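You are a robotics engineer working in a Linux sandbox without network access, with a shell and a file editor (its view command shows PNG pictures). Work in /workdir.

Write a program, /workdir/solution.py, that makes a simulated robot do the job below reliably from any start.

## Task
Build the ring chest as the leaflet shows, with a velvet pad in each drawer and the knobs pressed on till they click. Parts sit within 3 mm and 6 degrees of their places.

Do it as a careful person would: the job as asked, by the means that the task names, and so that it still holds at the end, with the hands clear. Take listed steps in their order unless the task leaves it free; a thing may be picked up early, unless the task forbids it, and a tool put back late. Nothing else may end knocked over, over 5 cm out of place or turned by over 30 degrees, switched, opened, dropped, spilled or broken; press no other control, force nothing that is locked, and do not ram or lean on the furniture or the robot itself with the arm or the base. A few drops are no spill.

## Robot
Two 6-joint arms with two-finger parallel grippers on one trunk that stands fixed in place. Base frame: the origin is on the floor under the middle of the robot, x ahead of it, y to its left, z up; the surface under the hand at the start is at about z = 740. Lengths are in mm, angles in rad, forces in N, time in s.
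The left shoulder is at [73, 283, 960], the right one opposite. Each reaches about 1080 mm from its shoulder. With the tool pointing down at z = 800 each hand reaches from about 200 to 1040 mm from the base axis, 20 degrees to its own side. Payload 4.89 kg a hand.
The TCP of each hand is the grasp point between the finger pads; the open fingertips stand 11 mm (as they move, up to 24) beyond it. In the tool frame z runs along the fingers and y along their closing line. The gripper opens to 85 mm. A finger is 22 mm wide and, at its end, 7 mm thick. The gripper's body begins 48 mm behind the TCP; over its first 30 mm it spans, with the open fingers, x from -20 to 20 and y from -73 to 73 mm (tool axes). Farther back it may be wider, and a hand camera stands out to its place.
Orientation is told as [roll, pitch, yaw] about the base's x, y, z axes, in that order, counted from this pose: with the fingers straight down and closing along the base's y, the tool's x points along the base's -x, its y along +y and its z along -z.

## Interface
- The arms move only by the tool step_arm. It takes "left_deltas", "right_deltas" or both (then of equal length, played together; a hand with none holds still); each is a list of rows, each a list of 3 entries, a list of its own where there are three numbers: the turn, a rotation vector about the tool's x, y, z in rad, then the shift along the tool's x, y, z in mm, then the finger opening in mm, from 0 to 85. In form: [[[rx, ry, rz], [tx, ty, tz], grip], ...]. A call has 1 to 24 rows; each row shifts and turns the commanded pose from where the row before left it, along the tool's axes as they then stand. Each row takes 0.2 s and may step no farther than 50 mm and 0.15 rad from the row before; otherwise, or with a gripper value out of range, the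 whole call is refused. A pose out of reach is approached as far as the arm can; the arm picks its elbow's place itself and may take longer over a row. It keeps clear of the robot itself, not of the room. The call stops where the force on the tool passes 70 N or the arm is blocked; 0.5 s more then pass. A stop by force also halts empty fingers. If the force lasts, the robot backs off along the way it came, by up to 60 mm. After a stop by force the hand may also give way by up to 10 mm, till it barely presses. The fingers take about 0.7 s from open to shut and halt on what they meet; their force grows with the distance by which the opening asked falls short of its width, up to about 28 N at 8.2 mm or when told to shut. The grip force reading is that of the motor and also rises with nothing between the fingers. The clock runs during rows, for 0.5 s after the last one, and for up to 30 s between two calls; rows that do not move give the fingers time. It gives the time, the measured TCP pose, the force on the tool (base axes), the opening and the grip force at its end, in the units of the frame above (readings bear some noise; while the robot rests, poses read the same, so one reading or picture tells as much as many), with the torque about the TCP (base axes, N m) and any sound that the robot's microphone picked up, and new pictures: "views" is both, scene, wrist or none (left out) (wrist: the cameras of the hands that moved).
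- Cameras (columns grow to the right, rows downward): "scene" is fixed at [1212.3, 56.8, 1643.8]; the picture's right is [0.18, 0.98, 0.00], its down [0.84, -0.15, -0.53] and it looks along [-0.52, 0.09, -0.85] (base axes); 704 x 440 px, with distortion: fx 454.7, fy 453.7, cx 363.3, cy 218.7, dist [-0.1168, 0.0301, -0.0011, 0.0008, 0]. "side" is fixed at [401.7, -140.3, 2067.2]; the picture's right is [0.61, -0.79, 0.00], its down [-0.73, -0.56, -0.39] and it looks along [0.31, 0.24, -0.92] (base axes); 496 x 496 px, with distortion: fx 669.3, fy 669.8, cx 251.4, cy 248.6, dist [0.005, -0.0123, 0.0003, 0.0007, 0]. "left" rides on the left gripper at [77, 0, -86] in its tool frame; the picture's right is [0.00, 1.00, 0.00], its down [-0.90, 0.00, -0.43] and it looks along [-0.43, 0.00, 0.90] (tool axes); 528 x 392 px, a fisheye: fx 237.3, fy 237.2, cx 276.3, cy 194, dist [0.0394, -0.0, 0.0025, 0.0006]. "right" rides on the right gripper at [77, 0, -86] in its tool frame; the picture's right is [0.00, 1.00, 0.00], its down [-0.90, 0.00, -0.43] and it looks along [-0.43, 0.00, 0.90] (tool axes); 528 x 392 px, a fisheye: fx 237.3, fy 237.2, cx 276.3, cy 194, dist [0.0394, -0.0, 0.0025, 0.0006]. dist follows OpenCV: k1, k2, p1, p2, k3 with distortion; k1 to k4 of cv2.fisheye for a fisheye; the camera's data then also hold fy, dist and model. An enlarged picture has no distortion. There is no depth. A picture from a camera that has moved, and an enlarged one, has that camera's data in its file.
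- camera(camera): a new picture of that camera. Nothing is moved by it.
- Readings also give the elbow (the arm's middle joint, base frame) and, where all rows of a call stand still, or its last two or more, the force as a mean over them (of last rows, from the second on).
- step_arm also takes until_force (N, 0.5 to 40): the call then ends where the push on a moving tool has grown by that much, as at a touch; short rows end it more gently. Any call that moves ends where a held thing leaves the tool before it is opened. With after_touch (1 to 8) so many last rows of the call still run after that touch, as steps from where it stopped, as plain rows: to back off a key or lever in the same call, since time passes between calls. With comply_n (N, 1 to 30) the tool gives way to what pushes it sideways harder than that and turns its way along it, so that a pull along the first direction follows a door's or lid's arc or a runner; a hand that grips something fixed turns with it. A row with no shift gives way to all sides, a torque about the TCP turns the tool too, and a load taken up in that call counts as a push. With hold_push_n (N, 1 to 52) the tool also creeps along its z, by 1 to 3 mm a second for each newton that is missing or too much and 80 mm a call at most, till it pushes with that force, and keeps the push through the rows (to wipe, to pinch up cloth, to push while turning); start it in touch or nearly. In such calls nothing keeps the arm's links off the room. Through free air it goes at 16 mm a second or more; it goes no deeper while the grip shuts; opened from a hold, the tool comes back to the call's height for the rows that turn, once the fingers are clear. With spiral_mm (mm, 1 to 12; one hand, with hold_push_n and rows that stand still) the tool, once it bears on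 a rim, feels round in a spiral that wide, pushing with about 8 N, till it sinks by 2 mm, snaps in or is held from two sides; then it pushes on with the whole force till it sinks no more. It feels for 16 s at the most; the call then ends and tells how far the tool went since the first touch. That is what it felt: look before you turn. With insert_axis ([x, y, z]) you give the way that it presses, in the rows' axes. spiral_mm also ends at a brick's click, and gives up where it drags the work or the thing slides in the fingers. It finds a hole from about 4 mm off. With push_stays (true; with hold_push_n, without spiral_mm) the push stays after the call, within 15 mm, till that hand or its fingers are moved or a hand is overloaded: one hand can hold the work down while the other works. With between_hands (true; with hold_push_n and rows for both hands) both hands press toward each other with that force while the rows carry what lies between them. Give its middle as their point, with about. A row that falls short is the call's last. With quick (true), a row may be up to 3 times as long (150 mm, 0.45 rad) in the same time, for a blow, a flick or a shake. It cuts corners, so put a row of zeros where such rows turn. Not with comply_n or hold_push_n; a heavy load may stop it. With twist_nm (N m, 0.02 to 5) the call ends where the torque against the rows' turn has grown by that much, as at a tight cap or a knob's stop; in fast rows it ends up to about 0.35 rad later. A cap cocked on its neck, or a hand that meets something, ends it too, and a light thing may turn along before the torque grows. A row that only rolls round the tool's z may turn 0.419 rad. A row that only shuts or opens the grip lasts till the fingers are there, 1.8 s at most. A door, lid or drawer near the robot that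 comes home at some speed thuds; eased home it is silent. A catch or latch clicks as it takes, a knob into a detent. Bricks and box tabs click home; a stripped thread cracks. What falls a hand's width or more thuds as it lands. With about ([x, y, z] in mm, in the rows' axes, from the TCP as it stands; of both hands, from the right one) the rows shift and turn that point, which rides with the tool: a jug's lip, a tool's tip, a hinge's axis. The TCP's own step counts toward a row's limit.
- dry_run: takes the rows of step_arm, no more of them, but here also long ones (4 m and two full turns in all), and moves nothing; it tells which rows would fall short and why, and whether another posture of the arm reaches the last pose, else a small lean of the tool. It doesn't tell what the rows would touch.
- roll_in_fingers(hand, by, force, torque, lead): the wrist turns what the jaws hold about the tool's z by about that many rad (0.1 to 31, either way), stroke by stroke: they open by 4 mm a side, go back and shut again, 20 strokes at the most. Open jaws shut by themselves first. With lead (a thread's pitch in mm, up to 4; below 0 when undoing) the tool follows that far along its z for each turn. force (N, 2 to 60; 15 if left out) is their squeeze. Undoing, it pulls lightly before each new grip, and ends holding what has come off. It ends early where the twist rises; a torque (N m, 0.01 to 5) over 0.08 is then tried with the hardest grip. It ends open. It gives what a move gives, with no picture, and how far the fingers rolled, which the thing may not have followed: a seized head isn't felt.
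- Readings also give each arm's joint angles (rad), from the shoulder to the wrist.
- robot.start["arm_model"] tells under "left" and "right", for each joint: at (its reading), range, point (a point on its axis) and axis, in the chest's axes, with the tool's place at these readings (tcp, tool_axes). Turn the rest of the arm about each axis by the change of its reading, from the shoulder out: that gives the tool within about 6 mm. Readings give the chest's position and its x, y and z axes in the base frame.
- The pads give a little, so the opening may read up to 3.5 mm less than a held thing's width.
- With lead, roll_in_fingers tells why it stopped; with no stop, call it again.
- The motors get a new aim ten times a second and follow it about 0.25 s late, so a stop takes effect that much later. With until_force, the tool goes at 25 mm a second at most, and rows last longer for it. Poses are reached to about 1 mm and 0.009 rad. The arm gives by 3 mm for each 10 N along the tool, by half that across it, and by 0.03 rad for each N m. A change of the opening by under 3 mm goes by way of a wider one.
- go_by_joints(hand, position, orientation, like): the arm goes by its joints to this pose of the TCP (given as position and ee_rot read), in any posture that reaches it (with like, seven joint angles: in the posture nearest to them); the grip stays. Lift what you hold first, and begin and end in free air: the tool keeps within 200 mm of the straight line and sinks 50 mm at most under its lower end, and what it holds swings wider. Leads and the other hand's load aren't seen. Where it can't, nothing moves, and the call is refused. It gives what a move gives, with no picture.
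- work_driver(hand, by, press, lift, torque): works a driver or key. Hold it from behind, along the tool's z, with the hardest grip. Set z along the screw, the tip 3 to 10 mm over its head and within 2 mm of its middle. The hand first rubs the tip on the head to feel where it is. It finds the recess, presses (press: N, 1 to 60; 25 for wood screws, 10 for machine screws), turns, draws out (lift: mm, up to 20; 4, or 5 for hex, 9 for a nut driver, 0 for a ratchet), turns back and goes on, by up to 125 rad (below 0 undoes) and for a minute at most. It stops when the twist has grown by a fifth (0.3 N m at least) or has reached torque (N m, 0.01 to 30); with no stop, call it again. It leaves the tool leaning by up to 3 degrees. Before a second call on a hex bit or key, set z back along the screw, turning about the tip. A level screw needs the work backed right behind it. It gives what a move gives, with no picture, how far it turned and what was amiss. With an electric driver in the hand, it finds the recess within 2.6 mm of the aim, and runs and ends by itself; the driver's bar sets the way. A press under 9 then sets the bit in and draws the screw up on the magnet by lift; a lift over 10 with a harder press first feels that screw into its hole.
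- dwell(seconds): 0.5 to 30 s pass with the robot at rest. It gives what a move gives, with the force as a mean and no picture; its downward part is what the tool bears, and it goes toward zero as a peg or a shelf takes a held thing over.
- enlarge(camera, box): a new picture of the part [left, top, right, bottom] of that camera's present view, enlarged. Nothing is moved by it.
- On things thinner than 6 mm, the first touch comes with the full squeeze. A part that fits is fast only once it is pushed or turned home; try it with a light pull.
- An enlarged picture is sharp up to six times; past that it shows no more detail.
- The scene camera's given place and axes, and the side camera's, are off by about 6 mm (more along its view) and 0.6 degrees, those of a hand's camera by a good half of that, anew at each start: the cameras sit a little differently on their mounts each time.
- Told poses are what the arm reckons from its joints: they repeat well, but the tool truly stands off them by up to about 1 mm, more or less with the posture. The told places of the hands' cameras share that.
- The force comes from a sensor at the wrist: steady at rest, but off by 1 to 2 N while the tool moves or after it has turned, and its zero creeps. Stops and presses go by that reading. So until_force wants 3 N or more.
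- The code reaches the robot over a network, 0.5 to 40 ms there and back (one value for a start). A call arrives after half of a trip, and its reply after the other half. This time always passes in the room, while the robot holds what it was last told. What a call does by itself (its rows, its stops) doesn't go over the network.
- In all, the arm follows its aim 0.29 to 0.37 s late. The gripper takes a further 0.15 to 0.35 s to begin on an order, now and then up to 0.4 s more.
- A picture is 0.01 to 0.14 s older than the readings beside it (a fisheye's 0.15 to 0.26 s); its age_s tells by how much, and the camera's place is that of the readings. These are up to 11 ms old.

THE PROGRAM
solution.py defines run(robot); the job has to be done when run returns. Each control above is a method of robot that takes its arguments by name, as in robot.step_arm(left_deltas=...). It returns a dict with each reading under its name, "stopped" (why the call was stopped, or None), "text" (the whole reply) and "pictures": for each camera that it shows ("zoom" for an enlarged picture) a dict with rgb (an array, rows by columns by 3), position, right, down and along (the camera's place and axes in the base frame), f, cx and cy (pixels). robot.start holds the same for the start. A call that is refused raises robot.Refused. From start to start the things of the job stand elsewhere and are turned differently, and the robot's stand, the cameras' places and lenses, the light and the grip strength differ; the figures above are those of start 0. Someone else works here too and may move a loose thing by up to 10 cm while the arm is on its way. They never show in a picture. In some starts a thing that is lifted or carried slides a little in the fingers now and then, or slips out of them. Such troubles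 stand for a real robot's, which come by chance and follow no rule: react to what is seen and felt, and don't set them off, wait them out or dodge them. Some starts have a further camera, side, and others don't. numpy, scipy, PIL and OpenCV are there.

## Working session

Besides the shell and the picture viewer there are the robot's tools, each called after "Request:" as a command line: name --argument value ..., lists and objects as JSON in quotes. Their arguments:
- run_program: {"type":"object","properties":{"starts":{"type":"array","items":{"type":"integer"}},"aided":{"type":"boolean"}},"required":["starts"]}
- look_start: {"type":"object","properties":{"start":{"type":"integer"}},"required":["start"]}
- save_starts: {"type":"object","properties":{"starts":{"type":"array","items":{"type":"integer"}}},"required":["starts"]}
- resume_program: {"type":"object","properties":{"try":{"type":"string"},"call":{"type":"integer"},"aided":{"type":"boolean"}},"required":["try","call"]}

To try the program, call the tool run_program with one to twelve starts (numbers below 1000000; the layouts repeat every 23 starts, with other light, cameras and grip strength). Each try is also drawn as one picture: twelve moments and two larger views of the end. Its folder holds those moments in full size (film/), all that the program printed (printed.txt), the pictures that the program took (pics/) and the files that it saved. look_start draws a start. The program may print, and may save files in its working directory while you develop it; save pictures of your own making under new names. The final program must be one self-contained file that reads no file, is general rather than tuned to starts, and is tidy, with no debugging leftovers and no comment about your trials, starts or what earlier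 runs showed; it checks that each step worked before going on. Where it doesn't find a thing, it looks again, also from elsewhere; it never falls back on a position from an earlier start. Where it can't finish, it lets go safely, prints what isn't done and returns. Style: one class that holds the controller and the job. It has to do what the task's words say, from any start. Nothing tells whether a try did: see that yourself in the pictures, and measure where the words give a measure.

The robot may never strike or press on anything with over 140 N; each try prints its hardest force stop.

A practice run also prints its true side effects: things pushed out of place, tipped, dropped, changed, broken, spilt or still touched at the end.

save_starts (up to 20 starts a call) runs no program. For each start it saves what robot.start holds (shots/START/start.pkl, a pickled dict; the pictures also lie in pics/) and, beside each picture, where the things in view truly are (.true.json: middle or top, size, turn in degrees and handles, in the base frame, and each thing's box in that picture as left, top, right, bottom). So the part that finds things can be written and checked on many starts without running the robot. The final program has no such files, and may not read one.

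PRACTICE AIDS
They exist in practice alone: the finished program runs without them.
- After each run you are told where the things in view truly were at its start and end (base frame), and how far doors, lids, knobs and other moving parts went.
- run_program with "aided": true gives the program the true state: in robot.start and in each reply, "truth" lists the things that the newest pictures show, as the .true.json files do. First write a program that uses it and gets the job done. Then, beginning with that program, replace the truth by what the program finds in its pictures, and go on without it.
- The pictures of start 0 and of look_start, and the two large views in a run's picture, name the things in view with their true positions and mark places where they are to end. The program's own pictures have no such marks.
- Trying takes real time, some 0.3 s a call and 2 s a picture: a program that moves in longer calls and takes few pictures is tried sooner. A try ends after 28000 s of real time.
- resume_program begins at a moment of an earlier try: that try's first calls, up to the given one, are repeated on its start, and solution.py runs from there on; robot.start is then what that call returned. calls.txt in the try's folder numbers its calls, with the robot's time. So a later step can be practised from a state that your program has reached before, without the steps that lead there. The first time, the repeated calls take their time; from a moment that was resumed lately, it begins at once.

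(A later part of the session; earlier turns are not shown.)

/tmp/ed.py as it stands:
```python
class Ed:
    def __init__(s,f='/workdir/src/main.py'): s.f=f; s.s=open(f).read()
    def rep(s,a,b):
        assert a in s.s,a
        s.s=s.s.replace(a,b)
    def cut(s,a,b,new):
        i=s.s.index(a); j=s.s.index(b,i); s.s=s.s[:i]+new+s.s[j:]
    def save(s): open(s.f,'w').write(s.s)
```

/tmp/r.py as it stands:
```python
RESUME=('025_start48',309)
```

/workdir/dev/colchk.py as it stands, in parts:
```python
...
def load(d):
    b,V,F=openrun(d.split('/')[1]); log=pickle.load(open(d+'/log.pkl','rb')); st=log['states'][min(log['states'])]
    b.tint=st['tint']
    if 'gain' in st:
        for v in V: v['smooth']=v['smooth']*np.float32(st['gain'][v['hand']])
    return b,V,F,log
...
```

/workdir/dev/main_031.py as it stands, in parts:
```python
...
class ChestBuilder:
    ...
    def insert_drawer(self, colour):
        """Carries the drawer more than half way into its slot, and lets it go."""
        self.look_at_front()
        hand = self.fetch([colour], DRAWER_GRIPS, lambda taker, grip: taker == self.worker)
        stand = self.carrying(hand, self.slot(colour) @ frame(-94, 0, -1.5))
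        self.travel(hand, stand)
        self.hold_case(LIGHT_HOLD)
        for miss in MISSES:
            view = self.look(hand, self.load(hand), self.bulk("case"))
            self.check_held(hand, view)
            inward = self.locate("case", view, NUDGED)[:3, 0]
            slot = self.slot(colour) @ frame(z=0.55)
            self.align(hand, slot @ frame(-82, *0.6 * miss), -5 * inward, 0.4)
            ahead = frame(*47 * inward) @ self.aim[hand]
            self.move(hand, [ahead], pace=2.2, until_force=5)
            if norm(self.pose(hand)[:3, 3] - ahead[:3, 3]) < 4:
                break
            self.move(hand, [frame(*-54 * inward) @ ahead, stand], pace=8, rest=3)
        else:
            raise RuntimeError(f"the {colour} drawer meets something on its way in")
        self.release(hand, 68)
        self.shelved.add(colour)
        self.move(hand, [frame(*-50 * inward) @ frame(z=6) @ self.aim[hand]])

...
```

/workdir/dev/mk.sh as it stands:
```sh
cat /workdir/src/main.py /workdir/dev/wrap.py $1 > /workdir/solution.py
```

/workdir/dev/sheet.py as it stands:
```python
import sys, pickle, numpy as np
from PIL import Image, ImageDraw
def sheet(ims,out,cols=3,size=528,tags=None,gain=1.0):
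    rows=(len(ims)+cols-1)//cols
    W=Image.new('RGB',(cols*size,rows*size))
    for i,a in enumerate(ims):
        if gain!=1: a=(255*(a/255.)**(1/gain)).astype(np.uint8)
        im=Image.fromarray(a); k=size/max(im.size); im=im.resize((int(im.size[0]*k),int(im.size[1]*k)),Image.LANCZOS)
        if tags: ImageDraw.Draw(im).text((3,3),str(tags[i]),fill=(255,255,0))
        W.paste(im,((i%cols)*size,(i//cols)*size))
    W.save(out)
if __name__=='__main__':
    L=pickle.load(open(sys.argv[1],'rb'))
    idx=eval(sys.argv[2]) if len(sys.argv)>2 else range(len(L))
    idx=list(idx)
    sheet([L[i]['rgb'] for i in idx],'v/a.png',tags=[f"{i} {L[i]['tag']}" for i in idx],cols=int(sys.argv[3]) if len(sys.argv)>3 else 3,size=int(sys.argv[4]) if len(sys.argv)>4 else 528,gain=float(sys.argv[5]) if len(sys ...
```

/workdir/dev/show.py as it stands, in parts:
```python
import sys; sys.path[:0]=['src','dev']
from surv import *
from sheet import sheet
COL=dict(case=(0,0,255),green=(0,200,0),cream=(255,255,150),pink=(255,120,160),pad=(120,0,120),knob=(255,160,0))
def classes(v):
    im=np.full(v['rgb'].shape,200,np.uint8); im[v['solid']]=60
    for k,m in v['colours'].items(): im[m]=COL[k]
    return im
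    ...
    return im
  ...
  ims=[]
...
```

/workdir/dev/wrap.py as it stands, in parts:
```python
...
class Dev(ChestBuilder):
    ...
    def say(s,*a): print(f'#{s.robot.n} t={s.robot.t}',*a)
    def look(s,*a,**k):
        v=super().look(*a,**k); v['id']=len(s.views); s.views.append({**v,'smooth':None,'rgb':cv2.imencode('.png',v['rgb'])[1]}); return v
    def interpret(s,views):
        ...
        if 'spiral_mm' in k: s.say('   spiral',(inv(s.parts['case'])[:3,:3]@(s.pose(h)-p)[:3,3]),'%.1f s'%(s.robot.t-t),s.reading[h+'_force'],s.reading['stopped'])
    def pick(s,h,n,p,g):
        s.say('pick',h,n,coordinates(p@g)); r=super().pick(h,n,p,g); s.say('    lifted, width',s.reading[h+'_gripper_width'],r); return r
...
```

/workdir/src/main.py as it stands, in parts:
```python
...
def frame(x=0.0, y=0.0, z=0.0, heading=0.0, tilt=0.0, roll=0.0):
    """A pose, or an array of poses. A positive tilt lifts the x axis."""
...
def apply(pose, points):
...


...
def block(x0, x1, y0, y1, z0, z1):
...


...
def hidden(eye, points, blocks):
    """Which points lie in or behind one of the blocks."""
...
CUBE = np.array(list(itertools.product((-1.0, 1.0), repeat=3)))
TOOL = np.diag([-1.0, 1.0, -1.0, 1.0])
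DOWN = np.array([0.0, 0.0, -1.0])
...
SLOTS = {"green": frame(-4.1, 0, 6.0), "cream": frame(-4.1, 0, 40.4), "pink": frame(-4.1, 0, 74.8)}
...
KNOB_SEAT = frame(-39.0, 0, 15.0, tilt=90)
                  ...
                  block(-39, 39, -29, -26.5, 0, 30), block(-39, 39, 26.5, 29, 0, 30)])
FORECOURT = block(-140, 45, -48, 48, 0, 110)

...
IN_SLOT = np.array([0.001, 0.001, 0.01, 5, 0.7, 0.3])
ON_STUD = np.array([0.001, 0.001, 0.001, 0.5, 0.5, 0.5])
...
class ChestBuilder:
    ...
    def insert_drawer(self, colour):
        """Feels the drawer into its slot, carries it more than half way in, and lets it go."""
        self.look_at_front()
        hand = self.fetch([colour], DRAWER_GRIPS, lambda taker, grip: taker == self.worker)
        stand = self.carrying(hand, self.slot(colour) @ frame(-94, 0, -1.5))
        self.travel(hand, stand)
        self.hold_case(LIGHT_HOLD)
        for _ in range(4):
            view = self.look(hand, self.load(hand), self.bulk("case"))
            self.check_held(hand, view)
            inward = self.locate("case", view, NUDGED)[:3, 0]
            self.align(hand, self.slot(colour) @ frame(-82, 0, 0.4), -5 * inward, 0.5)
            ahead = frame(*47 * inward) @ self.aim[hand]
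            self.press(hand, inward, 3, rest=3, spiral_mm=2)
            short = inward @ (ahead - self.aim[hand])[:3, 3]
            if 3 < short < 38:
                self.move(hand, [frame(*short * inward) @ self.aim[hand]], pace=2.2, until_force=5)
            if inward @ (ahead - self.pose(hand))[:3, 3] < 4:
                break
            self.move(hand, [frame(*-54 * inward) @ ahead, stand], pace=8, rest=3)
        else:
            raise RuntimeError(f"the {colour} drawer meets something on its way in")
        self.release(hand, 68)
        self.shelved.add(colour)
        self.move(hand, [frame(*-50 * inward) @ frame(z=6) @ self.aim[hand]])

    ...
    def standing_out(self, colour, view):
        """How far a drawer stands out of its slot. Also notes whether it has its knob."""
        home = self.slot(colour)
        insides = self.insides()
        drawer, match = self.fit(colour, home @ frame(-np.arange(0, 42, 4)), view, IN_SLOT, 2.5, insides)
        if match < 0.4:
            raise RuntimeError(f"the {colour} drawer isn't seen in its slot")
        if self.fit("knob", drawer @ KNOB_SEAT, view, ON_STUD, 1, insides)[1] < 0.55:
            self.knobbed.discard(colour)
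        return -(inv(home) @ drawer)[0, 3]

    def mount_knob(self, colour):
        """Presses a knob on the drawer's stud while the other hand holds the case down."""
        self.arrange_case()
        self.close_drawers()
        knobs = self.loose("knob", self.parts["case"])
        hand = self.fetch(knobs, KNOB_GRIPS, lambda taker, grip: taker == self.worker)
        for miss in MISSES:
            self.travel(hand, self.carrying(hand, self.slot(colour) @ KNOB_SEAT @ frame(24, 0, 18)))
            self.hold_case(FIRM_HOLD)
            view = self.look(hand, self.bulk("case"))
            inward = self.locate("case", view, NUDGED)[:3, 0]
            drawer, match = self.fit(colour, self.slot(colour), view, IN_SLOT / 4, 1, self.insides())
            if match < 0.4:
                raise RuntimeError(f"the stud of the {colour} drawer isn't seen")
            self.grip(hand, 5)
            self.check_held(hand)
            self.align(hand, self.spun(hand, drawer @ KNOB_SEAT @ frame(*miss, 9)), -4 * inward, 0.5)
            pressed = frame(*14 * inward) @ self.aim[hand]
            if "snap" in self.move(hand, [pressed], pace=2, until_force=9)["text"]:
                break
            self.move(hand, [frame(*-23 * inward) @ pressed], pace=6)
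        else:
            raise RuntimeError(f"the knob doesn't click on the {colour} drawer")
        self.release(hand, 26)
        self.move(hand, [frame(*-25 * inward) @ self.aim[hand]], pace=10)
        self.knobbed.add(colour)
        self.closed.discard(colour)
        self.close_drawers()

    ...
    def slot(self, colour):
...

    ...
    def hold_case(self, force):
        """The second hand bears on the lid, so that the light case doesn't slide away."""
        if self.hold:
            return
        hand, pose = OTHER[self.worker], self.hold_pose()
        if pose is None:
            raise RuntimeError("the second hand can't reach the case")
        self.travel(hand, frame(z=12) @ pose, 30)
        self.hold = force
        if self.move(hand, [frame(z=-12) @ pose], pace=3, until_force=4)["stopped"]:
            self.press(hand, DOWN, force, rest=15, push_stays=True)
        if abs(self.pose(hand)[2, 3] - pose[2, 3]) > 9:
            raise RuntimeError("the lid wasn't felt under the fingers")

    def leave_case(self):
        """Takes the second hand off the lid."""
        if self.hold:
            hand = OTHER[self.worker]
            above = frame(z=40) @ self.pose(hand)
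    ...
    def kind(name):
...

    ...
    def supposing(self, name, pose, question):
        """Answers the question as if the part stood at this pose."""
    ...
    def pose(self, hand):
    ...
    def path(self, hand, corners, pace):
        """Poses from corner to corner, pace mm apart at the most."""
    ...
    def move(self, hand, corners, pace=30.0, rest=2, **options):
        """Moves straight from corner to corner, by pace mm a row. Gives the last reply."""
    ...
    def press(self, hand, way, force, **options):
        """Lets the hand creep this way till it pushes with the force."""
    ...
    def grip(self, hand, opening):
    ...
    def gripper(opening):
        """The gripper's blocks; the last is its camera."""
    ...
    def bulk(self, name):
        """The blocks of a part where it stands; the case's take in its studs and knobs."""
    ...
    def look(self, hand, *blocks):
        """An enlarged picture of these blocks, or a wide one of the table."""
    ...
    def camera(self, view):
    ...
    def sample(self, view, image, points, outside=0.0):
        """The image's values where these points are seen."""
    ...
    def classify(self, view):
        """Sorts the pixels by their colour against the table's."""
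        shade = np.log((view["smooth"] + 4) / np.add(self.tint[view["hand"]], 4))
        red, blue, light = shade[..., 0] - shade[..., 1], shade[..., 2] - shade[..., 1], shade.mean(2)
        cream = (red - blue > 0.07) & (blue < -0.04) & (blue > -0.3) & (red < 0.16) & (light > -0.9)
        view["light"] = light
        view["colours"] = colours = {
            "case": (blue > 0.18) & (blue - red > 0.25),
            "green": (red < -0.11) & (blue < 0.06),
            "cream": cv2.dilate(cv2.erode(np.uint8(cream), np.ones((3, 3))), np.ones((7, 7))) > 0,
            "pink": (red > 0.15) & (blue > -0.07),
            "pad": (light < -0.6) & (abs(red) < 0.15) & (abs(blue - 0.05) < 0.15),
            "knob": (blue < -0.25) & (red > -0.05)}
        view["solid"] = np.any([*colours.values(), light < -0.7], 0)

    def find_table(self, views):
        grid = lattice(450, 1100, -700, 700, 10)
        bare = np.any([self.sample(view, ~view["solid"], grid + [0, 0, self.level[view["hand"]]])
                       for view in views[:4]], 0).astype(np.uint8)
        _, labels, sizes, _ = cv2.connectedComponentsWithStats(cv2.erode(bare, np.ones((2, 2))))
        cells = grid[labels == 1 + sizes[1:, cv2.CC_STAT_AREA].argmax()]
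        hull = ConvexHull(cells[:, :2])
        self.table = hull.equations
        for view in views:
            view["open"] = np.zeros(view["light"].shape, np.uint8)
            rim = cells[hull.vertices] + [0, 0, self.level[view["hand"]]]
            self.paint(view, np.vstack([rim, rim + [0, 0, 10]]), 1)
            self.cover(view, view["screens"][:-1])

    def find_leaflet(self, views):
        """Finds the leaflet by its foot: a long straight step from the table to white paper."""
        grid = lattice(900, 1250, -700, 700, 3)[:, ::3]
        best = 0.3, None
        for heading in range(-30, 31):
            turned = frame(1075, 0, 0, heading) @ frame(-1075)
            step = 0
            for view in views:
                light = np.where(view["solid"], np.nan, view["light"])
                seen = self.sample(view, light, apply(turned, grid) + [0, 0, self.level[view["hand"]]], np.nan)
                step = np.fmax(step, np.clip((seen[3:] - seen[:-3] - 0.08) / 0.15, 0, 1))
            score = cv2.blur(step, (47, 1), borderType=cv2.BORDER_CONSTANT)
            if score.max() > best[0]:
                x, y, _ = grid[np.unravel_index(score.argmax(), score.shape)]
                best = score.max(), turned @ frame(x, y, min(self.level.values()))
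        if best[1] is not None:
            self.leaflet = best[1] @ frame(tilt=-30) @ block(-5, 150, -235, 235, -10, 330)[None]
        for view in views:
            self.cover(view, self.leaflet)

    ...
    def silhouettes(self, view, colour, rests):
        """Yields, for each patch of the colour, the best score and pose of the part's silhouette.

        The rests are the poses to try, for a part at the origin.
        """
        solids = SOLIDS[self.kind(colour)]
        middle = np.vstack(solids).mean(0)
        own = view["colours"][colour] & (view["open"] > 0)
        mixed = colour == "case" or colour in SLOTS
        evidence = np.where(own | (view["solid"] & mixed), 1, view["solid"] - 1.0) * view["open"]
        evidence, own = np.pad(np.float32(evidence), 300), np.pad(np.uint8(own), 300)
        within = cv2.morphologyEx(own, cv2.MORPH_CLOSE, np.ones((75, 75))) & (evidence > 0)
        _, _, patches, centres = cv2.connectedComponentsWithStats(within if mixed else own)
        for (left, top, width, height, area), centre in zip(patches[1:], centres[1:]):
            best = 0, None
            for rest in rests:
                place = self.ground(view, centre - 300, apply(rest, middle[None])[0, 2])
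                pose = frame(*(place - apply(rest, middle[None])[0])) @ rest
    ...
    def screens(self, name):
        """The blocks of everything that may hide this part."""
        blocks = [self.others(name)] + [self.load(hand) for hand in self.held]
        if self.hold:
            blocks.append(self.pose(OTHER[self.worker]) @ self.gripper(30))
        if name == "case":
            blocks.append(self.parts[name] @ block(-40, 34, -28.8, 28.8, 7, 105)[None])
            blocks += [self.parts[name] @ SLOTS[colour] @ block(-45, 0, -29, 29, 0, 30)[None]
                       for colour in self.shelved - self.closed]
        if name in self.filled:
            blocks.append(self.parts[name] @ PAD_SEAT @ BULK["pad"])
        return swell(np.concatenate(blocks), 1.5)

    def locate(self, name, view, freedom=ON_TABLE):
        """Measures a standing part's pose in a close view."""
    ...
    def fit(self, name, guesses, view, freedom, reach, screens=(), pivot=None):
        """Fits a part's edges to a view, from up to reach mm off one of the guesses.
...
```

```bash
cd /workdir; python3 - <<'EOF'
import pickle,numpy as np
R=pickle.load(open('/tmp/ff.pkl','rb'))
for x in R:
    if x[3]>2.5 and x[4]>=.4: print(x[0][-2:],x[1],x[2],'m %.2f %.2f sh %.2f dx %.0f dy %.0f'%x[4:],end=' | ')
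print(); X=np.array([x[3:] for x in R if x[2]==0]); print(np.sort(X[:,1])[:12].round(2))
EOF
```

```text
62 21 15 m 0.96 0.96 sh 1.00 dx 11 dy -2 | 62 21 30 m 1.00 0.68 sh 0.96 dx -25 dy 5 | 62 37 8 m 1.00 0.71 sh 0.98 dx -2 dy -3 | 62 37 15 m 0.77 0.76 sh 0.97 dx 13 dy 2 | 62 37 30 m 0.90 0.28 sh 0.98 dx 33 dy -6 | 62 56 15 m 0.48 0.46 sh 0.98 dx -5 dy 8 | 62 56 30 m 0.62 0.43 sh 0.95 dx -20 dy 0 | 62 74 15 m 0.75 0.58 sh 0.96 dx -3 dy -0 | 62 74 30 m 0.47 0.34 sh 0.96 dx 36 dy 0 | 63 24 60 m 0.62 0.26 sh 0.65 dx -29 dy 58 | 63 41 15 m 1.00 0.84 sh 1.00 dx -5 dy 1 | 63 41 30 m 0.62 0.32 sh 0.95 dx -28 dy -7 | 63 60 15 m 0.48 0.43 sh 0.98 dx -1 dy 7 | 63 60 30 m 0.59 0.38 sh 0.97 dx -21 dy -0 | 64 21 15 m 0.48 0.52 sh 0.89 dx 0 dy 17 | 64 21 30 m 0.47 0.24 sh 0.97 dx -23 dy 4 | 64 21 60 m 0.55 0.25 sh 1.00 dx 64 dy 11 | 64 37 60 m 0.43 0.19 sh 0.76 dx 16 dy 62 | 64 57 8 m 0.50 0.51 sh 0.99 dx -1 dy -6 | 64 57 15 m 0.48 0.58 sh 0.98 dx 18 dy -8 | 64 57 30 m 0.46 0.47 sh 0.95 dx 0 dy 25 | 65 21 8 m 1.00 0.73 sh 1.00 dx -3 dy -1 | 65 21 15 m 1.00 0.30 sh 0.99 dx -11 dy -2 | 65 37 8 m 0.95 0.75 sh 0.99 dx -4 dy 1 | 65 37 15 m 0.49 0.52 sh 0.95 dx -2 dy 16 | 66 21 8 m 0.72 0.72 sh 0.98 dx 0 dy -3 | 66 21 15 m 0.51 0.54 sh 0.91 dx 2 dy 16 | 66 37 8 m 0.71 0.73 sh 0.99 dx 0 dy 3 | 66 37 15 m 0.55 0.27 sh 0.98 dx -11 dy -2 | 66 37 30 m 0.81 0.88 sh 0.97 dx -35 dy -8 | 66 37 60 m 0.63 0.29 sh 1.00 dx 62 dy -7 | 68 24 60 m 0.65 0.26 sh 0.52 dx 22 dy 61 | 68 43 8 m 1.00 0.83 sh 1.00 dx -3 dy 1 | 68 43 15 m 0.57 0.57 sh 0.93 dx -1 dy -17 | 68 62 15 m 0.61 0.61 sh 0.97 dx 1 dy 7 | 69 21 15 m 0.87 0.87 sh 1.00 dx 12 dy 2 | 69 37 8 m 0.73 0.74 sh 0.98 dx -0 dy -3 | 69 56 15 m 0.59 0.59 sh 0.98 dx 1 dy 7 | 69 56 30 m 0.59 0.59 sh 0.97 dx 20 dy -7 | 70 21 15 m 0.40 0.08 sh 0.88 dx -6 dy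 16 | 70 21 30 m 0.65 0.48 sh 1.00 dx 33 dy 6 | 70 21 60 m 0.70 0.23 sh 0.61 dx 10 dy -64 | 70 38 15 m 0.99 0.98 sh 1.00 dx 10 dy 2 | 70 56 15 m 0.47 0.48 sh 0.94 dx 0 dy 18 | 70 56 30 m 0.49 0.51 sh 0.97 dx 23 dy 11 | 70 74 15 m 0.44 0.44 sh 0.93 dx -0 dy 12 | 71 21 15 m 0.51 0.40 sh 0.95 dx 9 dy -10 | 71 56 60 m 0.70 0.70 sh 0.99 dx 57 dy -0 | 72 21 15 m 0.61 0.26 sh 0.97 dx -4 dy 7 | 72 38 8 m 0.73 0.74 sh 0.98 dx -3 dy -4 | 72 38 15 m 0.44 0.43 sh 0.94 dx 2 dy 11 | 72 57 15 m 0.48 0.48 sh 0.97 dx 0 dy -14 | 73 21 8 m 0.76 0.75 sh 0.99 dx -7 dy 1 | 73 21 15 m 1.00 0.61 sh 0.98 dx -5 dy 3 | 73 37 30 m 0.50 0.28 sh 0.97 dx 34 dy -6 | 73 56 15 m 0.57 0.57 sh 0.98 dx -3 dy -6 | 
[0.68 0.69 0.7  0.71 0.72 0.73 0.74 0.74 0.76 0.76 0.77 0.77]
```

```bash
cd /workdir; cat > /tmp/e.py <<'EOF'
import sys; sys.path.insert(0,'/workdir/dev')
from ed import Ed
e=Ed()
e.cut('''            self.press(hand, inward, 3, rest=3, spiral_mm=2)
''','''            if inward @ (ahead - self.pose(hand))[:3, 3] < 4:''','''            self.move(hand, [ahead], pace=2.2, until_force=5)
            if inward @ (ahead - self.pose(hand))[:3, 3] > 36:
                self.press(hand, inward, 3, rest=3, spiral_mm=2)
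''')
e.rep('''self.slot(colour) @ frame(-82, 0, 0.4), -5 * inward, 0.5)''','''self.slot(colour) @ frame(-82, 0, 0.4), -5 * inward, 0.4)''')
e.cut('''        home = self.slot(colour)
        insides = self.insides()''','''    def mount_knob''','''        home = self.slot(colour)
        drawer = self.locate_front(colour, view, home @ frame(-np.arange(0, 42, 4)), IN_SLOT, 2.5)
        if self.fit("knob", drawer @ KNOB_SEAT, view, ON_STUD, 1, self.insides())[1] < 0.55:
            self.knobbed.discard(colour)
        return -(inv(home) @ drawer)[0, 3]

''')
e.cut('''            drawer, match = self.fit(colour, self.slot(colour), view, IN_SLOT / 4''','''            self.grip(hand, 5)''','''            drawer = self.locate_front(colour, view, self.slot(colour), IN_SLOT / 4, 1)
''')
e.rep('''            raise RuntimeError("the lid wasn't felt under the fingers")
''','''            raise RuntimeError("the lid wasn't felt under the fingers")
        case, view = self.parts["case"], self.look(hand, self.bulk("case"))
        seen = self.supposing("case", case, lambda: self.locate("case", view))
        if norm((seen - case)[:3, 3]) > 6:
            raise RuntimeError("the case has been moved")
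''')
e.rep('''@ self.gripper(30))
        if name == "case":''','''@ self.gripper(30)[:-1])
        if name == "case":''')
e.rep('''        if match < 0.4:
            raise RuntimeError(f"the {name} isn't where it was seen")
        self.parts[name] = pose
        return pose
''','''        if match < 0.4 or self.share(view, "any", pose @ CORES[self.kind(name)]) < 0.8:
            raise RuntimeError(f"the {name} isn't where it was seen")
        self.parts[name] = pose
        return pose

    def locate_front(self, colour, view, guesses, freedom, reach):
        """Measures a drawer's pose in its slot. Also notes if the slot is empty."""
        drawer, match = self.fit(colour, guesses, view, freedom, reach, self.insides())
        share = self.share(view, colour, drawer @ FRONT)
        if share < 0.1:
            self.shelved.discard(colour)
            self.closed.discard(colour)
        if min(match, share) < 0.4:
            raise RuntimeError(f"the {colour} drawer isn't seen in its slot")
        return drawer

    def share(self, view, colour, box):
        """How much of a block has this colour in the view, where the fingers don't hide it."""
        self.classify(view)
        points = apply(box, FILLED_CUBE)
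        points = points[~hidden(self.camera(view)[:3, 3], points, view["screens"])]
        seen = self.sample(view, view["colours"][colour], points, np.nan)
        return np.nansum(seen) / max(np.isfinite(seen).sum(), 1)
''')
e.rep('''        view["solid"] = np.any(''','''        colours["any"] = np.any(''')
e.rep('''~view["solid"], grid''','''~view["colours"]["any"], grid''')
e.rep('''np.where(view["solid"], np.nan''','''np.where(view["colours"]["any"], np.nan''')
e.rep('''        mixed = colour == "case" or colour in SLOTS
        evidence = np.where(own | (view["solid"] & mixed), 1, view["solid"] - 1.0) * view["open"]''','''        covered, mixed = view["colours"]["any"], colour == "case" or colour in SLOTS
        evidence = np.where(own | (covered & mixed), 1, covered - 1.0) * view["open"]''')
e.rep('''TOOL = np.diag(''','''FILLED_CUBE = np.array(list(itertools.product(np.linspace(-1, 1, 9), repeat=3)))
TOOL = np.diag(''')
e.rep('''FORECOURT = block(''','''CORES = {"case": block(-42, 36, -31, 31, 2, 108), "drawer": block(-37, 37, -27, 27, 2, 28),
         "pad": block(-34, 34, -24, 24, 2, 5)}
FRONT = block(-39, -39, -24, 24, 5, 25)
FORECOURT = block(''')
e.save()
w=Ed('/workdir/dev/wrap.py')
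w.rep("    def pick(s,h,n,p,g):","""    def share(s,v,c,b):
        x=super().share(v,c,b)
        if x<.93: s.say('    share',c,v['hand'],'%.2f'%x)
        return x
    def pick(s,h,n,p,g):""")
w.rep("s.views.append({**v,","s.views.append({**v,")
w.save()
EOF
python3 /tmp/e.py; grep -n '"solid"' src/main.py; grep -n "solid'\]" dev/*.py | grep -v main_ | cut -c1-80; echo "RESUME=('033_start67',67)" > /tmp/r.py; sh dev/mk.sh /tmp/r.py; cat dev/mockall.sh; sed -n 1,40p dev/mock.py | cut -c1-180
```

```text
dev/colchk.py:29:            s=share(b,v,v['solid'],pts,v['screens'])
dev/falsefit.py:15:            sh=share(b,v,v['solid'],apply(Q@block(-42,36,-31,
dev/show.py:6:    im=np.full(v['rgb'].shape,200,np.uint8); im[v['solid']]=60
cd /workdir; (OMP_NUM_THREADS=1 python3 dev/mock.py 0 1 2 3 4 5 6 7 8 9 10 11 > /tmp/m1.txt 2>&1 &  OMP_NUM_THREADS=1 python3 dev/mock.py 12 13 14 15 16 17 18 19 20 21 22 > /tmp/m2.txt 2>&1; wait); cat /tmp/m1.txt /tmp/m2.txt
import sys,pickle,time; sys.path[:0]=['src','dev']
import main
from main import *
from col import truth
np.set_printoptions(precision=0,suppress=True,linewidth=160)
class R:
    Refused=ZeroDivisionError
    def step_arm(s,until_force=None,hold_push_n=0,push_stays=0,insert_axis=0,**k):
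        b=s.b; h='left' if 'left_deltas' in k else 'right'; M=b.aim[h]@TOOL; s.calls+=1
        for rv,t,g in k[h+'_deltas']:
            assert norm(rv)<=.15 and norm(t)<=50,(rv,t); M=M@twist(np.r_[rv,t]); s.rows+=1
        M=M@TOOL
        if b.hold and until_force and h!=b.worker: M=frame(z=12)@M
        if h in b.held: g=b.width(*b.held[h])
        elif s.closing: g=s.closing
        return {h+'_position':M[:3,3],h+'_ee_rot':Rotation.from_matrix(M[:3,:3]).as_euler('xyz'),h+'_gripper_width':g,'stopped':'touch' if b.hold and until_force and h!=b.worker el
class M(ChestBuilder):
    def survey(s): pass
    def calibrate(s): pass
    def look(s,h,*a): return dict(hand=h)
    def locate(s,n,v,*a,**k): return s.parts[n]
    def check_held(s,*a): return 0
    def check_lining(s,c,*a): s.lined.add(c)
    def standing_out(s,c,v): return 0
    def fit(s,k,p,*a,**kk): return p,1
    def locate_knob(s,n,v): return s.parts[n]
    def pick(s,h,n,p,g):
        s.o+=f' {n[0]}{h[0].upper()}'; s.robot.closing=s.width(n,g); r=super().pick(h,n,p,g); s.robot.closing=0; return r
    def put_down(s,h,p):
        s.o+=f'->{coordinates(p)[[0,1,3]]}'; super().put_down(h,p)
    def follow(s,h,c,*a):
        if h in s.held:
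            P=np.concatenate([s.between(h,p,q,5) for p,q in zip([s.aim[h]]+c,c)]); z=underside(s.load(h,P[:,None])).min(1)-740
            d=norm(np.diff(s.load(h,P[:,None])[:,0,:3,3],axis=0),axis=1); hi=d[z[1:]>max(z[0],z[-1])+3].sum()
            if d.sum()>30: s.o+=f'({d.sum():.0f}'+(f' ^{z.max():.0f}x{hi:.0f}' if hi else '')+(f' h{d[z[1:]>45].sum():.0f}' if z[-1]>45 else '')+')'
        super().follow(h,c,*a)
    def run(s):
        try:
            while s.steps_left(): s.take_step(); s.withdraw()
        except RuntimeError as e: s.o+=f' !!{s.steps_left()[0][0]}: {e}'
```

```bash
cd /workdir; cat > /tmp/r.py <<'EOF'
RESUME=('033_start67',67)
_sl=Dev.steps_left
Dev.steps_left=lambda s:[x for x in _sl(s) if x[2]=='green' and 'knob' not in x[0]]
EOF
sh dev/mk.sh /tmp/r.py; sed -i "s/im\[v\['solid'\]\]/im[v['colours']['any']]/" dev/show.py; sed -i "s/    def locate_knob(s,n,v)/    def locate_front(s,c,v,g,*a): return g\n    def locate_knob(s,n,v)/" dev/mock.py
```

```text
(no output)
```

Request:
resume_program --try "033_start67" --call 67

```text
start 67: the program ran to its end; ended at 337 s after 89 calls; force stops 0; side effects: none; picture: runs/034_start67/film.png
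truly, at the start (base frame, mm): ring chest case middle [826.0, 63.0, 796.0], turned 12.0 degrees; ring drawer middle [870.0, 199.0, 755.0], turned -99.0 degrees; velvet ring pad middle [901.0, -195.0, 751.0], turned -109.0 degrees; ring drawer middle [729.0, 338.0, 755.0], turned -103.0 degrees; velvet ring pad middle [679.0, 166.0, 751.0], turned -173.0 degrees; ring drawer middle [875.0, 357.0, 755.0], turned -91.0 degrees; velvet ring pad middle [834.0, -75.0, 751.0], turned 55.0 degrees; brass drawer knob middle [920.0, 282.0, 748.0], turned 154.0 degrees; brass drawer knob middle [1015.0, 178.0, 748.0], turned 83.0 degrees; brass drawer knob middle [667.0, -5.0, 748.0], turned 104.0 degrees
truly, at the end (base frame, mm): ring chest case middle [820.0, 40.0, 796.0], turned -120.0 degrees; ring drawer middle [814.0, 43.0, 761.0], turned -120.0 degrees; velvet ring pad middle [901.0, -195.0, 751.0], turned -109.0 degrees; ring drawer middle [729.0, 338.0, 755.0], turned -103.0 degrees; velvet ring pad middle [817.0, 42.0, 760.0], turned -121.0 degrees; ring drawer middle [875.0, 357.0, 755.0], turned -91.0 degrees; velvet ring pad middle [834.0, -75.0, 751.0], turned 55.0 degrees; brass drawer knob middle [920.0, 282.0, 748.0], turned 154.0 degrees; brass drawer knob middle [1015.0, 178.0, 748.0], turned 83.0 degrees; brass drawer knob middle [667.0, -5.0, 748.0], turned 104.0 degrees
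                                                                                                                                                                                                                                                                                                                                                                                                                                                                                                                                                                                                                                                                                                                                                                                                                                                                                                                                                                                                                                                                                                                                                                                                                                                                                                                                                                                                                                                                                                                                                                                                                                                                                                                                                                                                                                                                                                                                                                                                                                                                                                                                                                                                                                                                                                                                                                                                                                                                                                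                                                                                     
END 1 1 0 250
```

```bash
cd /workdir; grep -v "^ *$" runs/034_start67/printed.txt | cut -c1-200 | grep -vE "touch left|lifted|settled|drawer \[" 
```

```text
#67 t=0 ===== the green drawer in the case 0
#67 t=0 pick left case [825.27  62.31 848.12 102.01   0.     0.  ]
#70 t=148.4   fit0 case [0] match 0.99 d [ 0.   -0.92 -0.3 ] [-0.   -0.   -0.12]
#74 t=155.8 put left [820.    60.   739.42 -45.    -0.     0.  ]
#80 t=168.1   fit1 case [1] match 0.99 d [ 1.13 -0.   -0.08] [ 0.1  -0.15 -0.24]
#80 t=168.1 pick left green [844.41 200.91 764.56  -9.1   25.    -0.  ]
#83 t=172.2   fit2 green [2] match 0.90 d [2.09 1.53 0.33] [ 0.   -0.   -0.42]
#91 t=192.6    touch right short [ 1.96 -0.57 12.69] F [1.0, -0.4, 1.1] True [2.0, 0.0, 1.0]
#93 t=196.3   fit3 case [3] match 0.24 d [ 4.36  7.48 -0.01] [ 0.   -0.    4.44]
Trouble: the case isn't where it was seen
#96 t=205.8 put left [873.48 197.8  739.82  -9.53   0.     0.  ]
#111 t=236.2 survey [4, 7] case(878,38,-44) green(874,198,-10) cream(732,338,-14) pink(878,356,-1) pad0(902,-193,-19) pad1(834,-74,-34) knob0(1013,176,0) knob1(922,281,0) knob2(665,-3,-0) {'green'}
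#111 t=236.2 ===== the green drawer in the case 126
#111 t=236.2 pick left case [877.81  38.43 848.92 -43.88  15.     0.  ]
#114 t=247.7   fit5 case [8] match 1.00 d [ 2.41 -0.03  0.13] [-0.   -0.   -1.52]
#118 t=255.0 put left [820.    40.   740.22 -30.    -0.     0.  ]
#124 t=265.9   fit6 case [9] match 0.99 d [ 0.43 -0.82  0.2 ] [ 0.1  -0.14 -0.35]
#124 t=265.9 pick left green [847.02 202.64 764.54  -9.77  25.     0.  ]
#127 t=269.6   fit7 green [10] match 0.90 d [-0.24  0.12  0.17] [ 0.   -0.   -0.02]
#135 t=289.6    touch right short [ 2.94  0.51 12.29] F [0.2, 0.4, 0.5] True [1.2, -0.1, 0.3]
#137 t=293.2   fit8 case [11] match 0.76 d [-0.52  1.32 -0.29] [-0.    0.    1.55]
#138 t=293.2   fit10 case [12] match 1.00 d [-0.71 -0.44  0.12] [0. 0. 0.]
#155 t=331.6   fit12 case [14] match 0.99 d [1.11 0.39 0.35] [-0.01 -0.08 -0.04]
#155 t=331.6   fit13 green [14] match 0.69 d [-0.52 -0.3   0.23] [ 0.01  0.03 -0.64]
#155 t=331.6   fit14 knob [14] match 0.39 d [-0.19  0.19  0.19] [-0. -0. -0.]
#155 t=331.6   proud 0.5 green
END 1 1 0 250
```

```bash
cd /workdir; OMP_NUM_THREADS=1 python3 dev/rep.py '034_start67' 3 8
```

```text
(no output)
```

View /workdir/v/a.png

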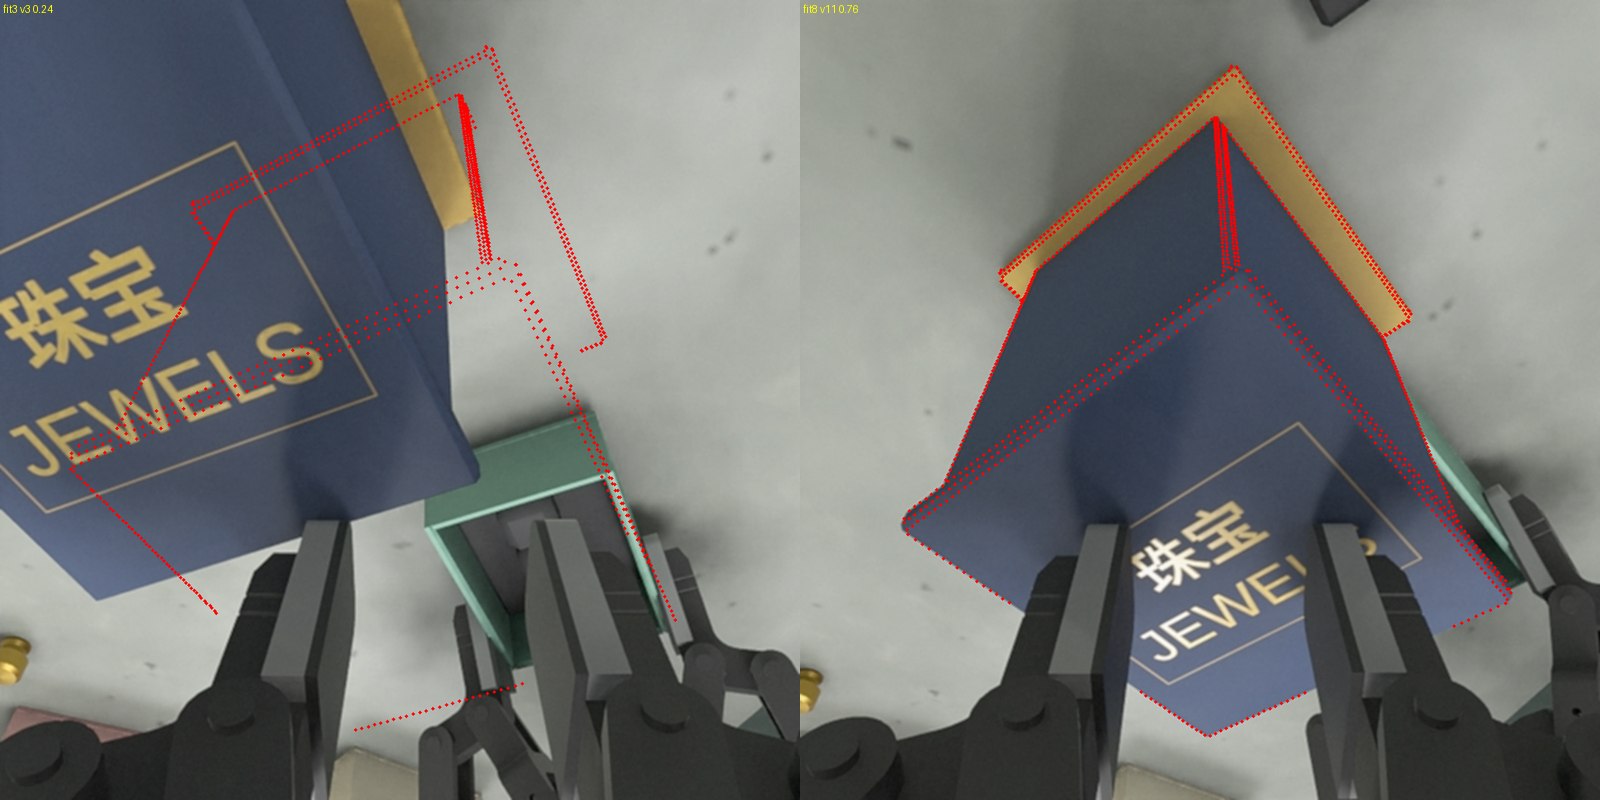

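```bash
cd /workdir; awk 'length>100 {print NR": "$0}' src/main.py
```

```text
182:     "case": [frame(heading=h) @ frame(0, 0, 108.7, tilt=t) for t in (0, 15, 30, 42) for h in (0, 180)],
314:         self.make_way(lambda: any(suits(hand, grip) for hand in SIDES for grip in PAD_GRIPS), [colour])
429:             self.align(hand, self.spun(hand, drawer @ KNOB_SEAT @ frame(*miss, 9)), -4 * inward, 0.5)
462:             pose = frame(*lid, heading) @ frame(z=11 * np.sin(np.radians(tilt)), tilt=tilt) @ frame(z=23.5)
505:             if not self.is_clear(self.worker, slot @ WORK, 58, margin, skip=["case"], stretch=800 - margin):
514:         """Yields sites where both hands can work at the case, those that block fewest parts first."""
522:         cost = norm(sites[:, :2, 3] - case[:2, 3], axis=1) + np.tile(abs(abs(headings) - 30), len(spots))
526:                 if all(self.supposing("case", near, within_reach) == most for near in NEARBY @ site):
645:                     if all(self.can_take(hand, name, spot @ next_rest, each) for each in (leave, onward)):
717:             guesses, freedom, reach = before @ frame([0, -3, 3, -6, 6]), IN_HAND * [1, 0.2, 1, 1, 1, 1], 3
863:         room = [self.clearance(hand, poses, width, travelling=True) for width in (self.gape(hand), opening)]
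897:         """Corners from this pose, by a step aside, to an upright pose high over the table's front."""
936:         """The least risky way from node 0 in the first turn to node 1 in the last: (turn, node)s."""
976:             columns = [(b - a) / 2 + 52 * axis, 42 * side_way, 42 * np.cross(axis, side_way), (a + b) / 2]
993:         return np.array(blocks + [block(-20, 20, -palm, palm, 55, 100), block(28, 57, -18, 18, 83, 122),
1014:         return np.concatenate([self.leaflet] + [self.bulk(name) for name in self.parts if name not in skip])
1060:             pixels = unit(window) * angle * (1 + 0.04 * angle ** 2) * lens["f"] + [lens["cx"], lens["cy"]]
1063:         picture = self.robot.enlarge(camera=hand, box=[int(edge) for edge in box])["pictures"]["zoom"]
1092:         """Finds the table, the leaflet and every loose part; looks from more places for any missing."""
1094:         for stands in ({"left": [(790, 190, 8), (790, 430, 8)], "right": [(790, -40, 8), (790, -280, 8)]},
1129:         red, blue, light = shade[..., 0] - shade[..., 1], shade[..., 2] - shade[..., 1], shade.mean(2)
1143:         bare = np.any([self.sample(view, ~view["colours"]["any"], grid + [0, 0, self.level[view["hand"]]])
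1164:                 seen = self.sample(view, light, apply(turned, grid) + [0, 0, self.level[view["hand"]]], np.nan)
1224:                 fits = cv2.matchTemplate(evidence[low[1]:high[1], low[0]:high[0]], shape, cv2.TM_CCORR)
1232:                     moved = self.ground(view, centre - 300 + low + at - corner, place[2] - self.level[view["hand"]])
1249:             front, back = (self.sample(view, view["light"], apply(poses, letters + [x, 0, 0])).mean(1)
1299:         answer = least_squares(misfit, np.r_[np.zeros(6), coordinates(self.parts[name])[:4]], x_scale="jac")
1312:                 pieces += [apply(lowered(colour, self.hold), piece) for piece in self.solids(colour)]
1366:         score, pose = max(self.silhouettes(view, "knob", rests), key=lambda find: find[0], default=(0, None))
1370:         self.parts[name] = self.fit("knob", pose, view, freedom, 1.5, self.screens(name), frame(*pose[:3, 3]))[0]
1389:                     rows += [(a + (b - a) * (k + 0.5) / count, unit(b - a), normals, number) for k in range(count)]
1442:         profile = np.mean([cv2.remap(view["smooth"], np.float32(places + shift * along[:, None]), None,
1449:         push = np.c_[normals, -(normals * rays[:, :2]).sum(1) / rays[:, 2]] * view["f"] / rays[:, 2:]
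1464:                 for motion in self.search(*self.scan(name, guess, view, screens, axes, reach), freedom):
1469:                     fits.append((axes @ twist(motion) @ inv(axes) @ guess, match, votes, motion / freedom))
1484:             trials = np.vstack([best, dice.choice(best, 1500) + dice.normal(size=(1500, 6)) * spread * share])
1498:         """Pulls the edges onto the nearest steps. Gives the motion, each edge's vote and the match."""
1505:         hits = (0.6 * np.minimum(4 * weights, 1) + 0.4 * weights) * np.exp(-2 * (offsets / reach) ** 2)
1515:         merit = peak * ((peak > before) & (peak >= after)) * np.exp(-0.5 * (offsets / (0.6 * reach)) ** 2)
```

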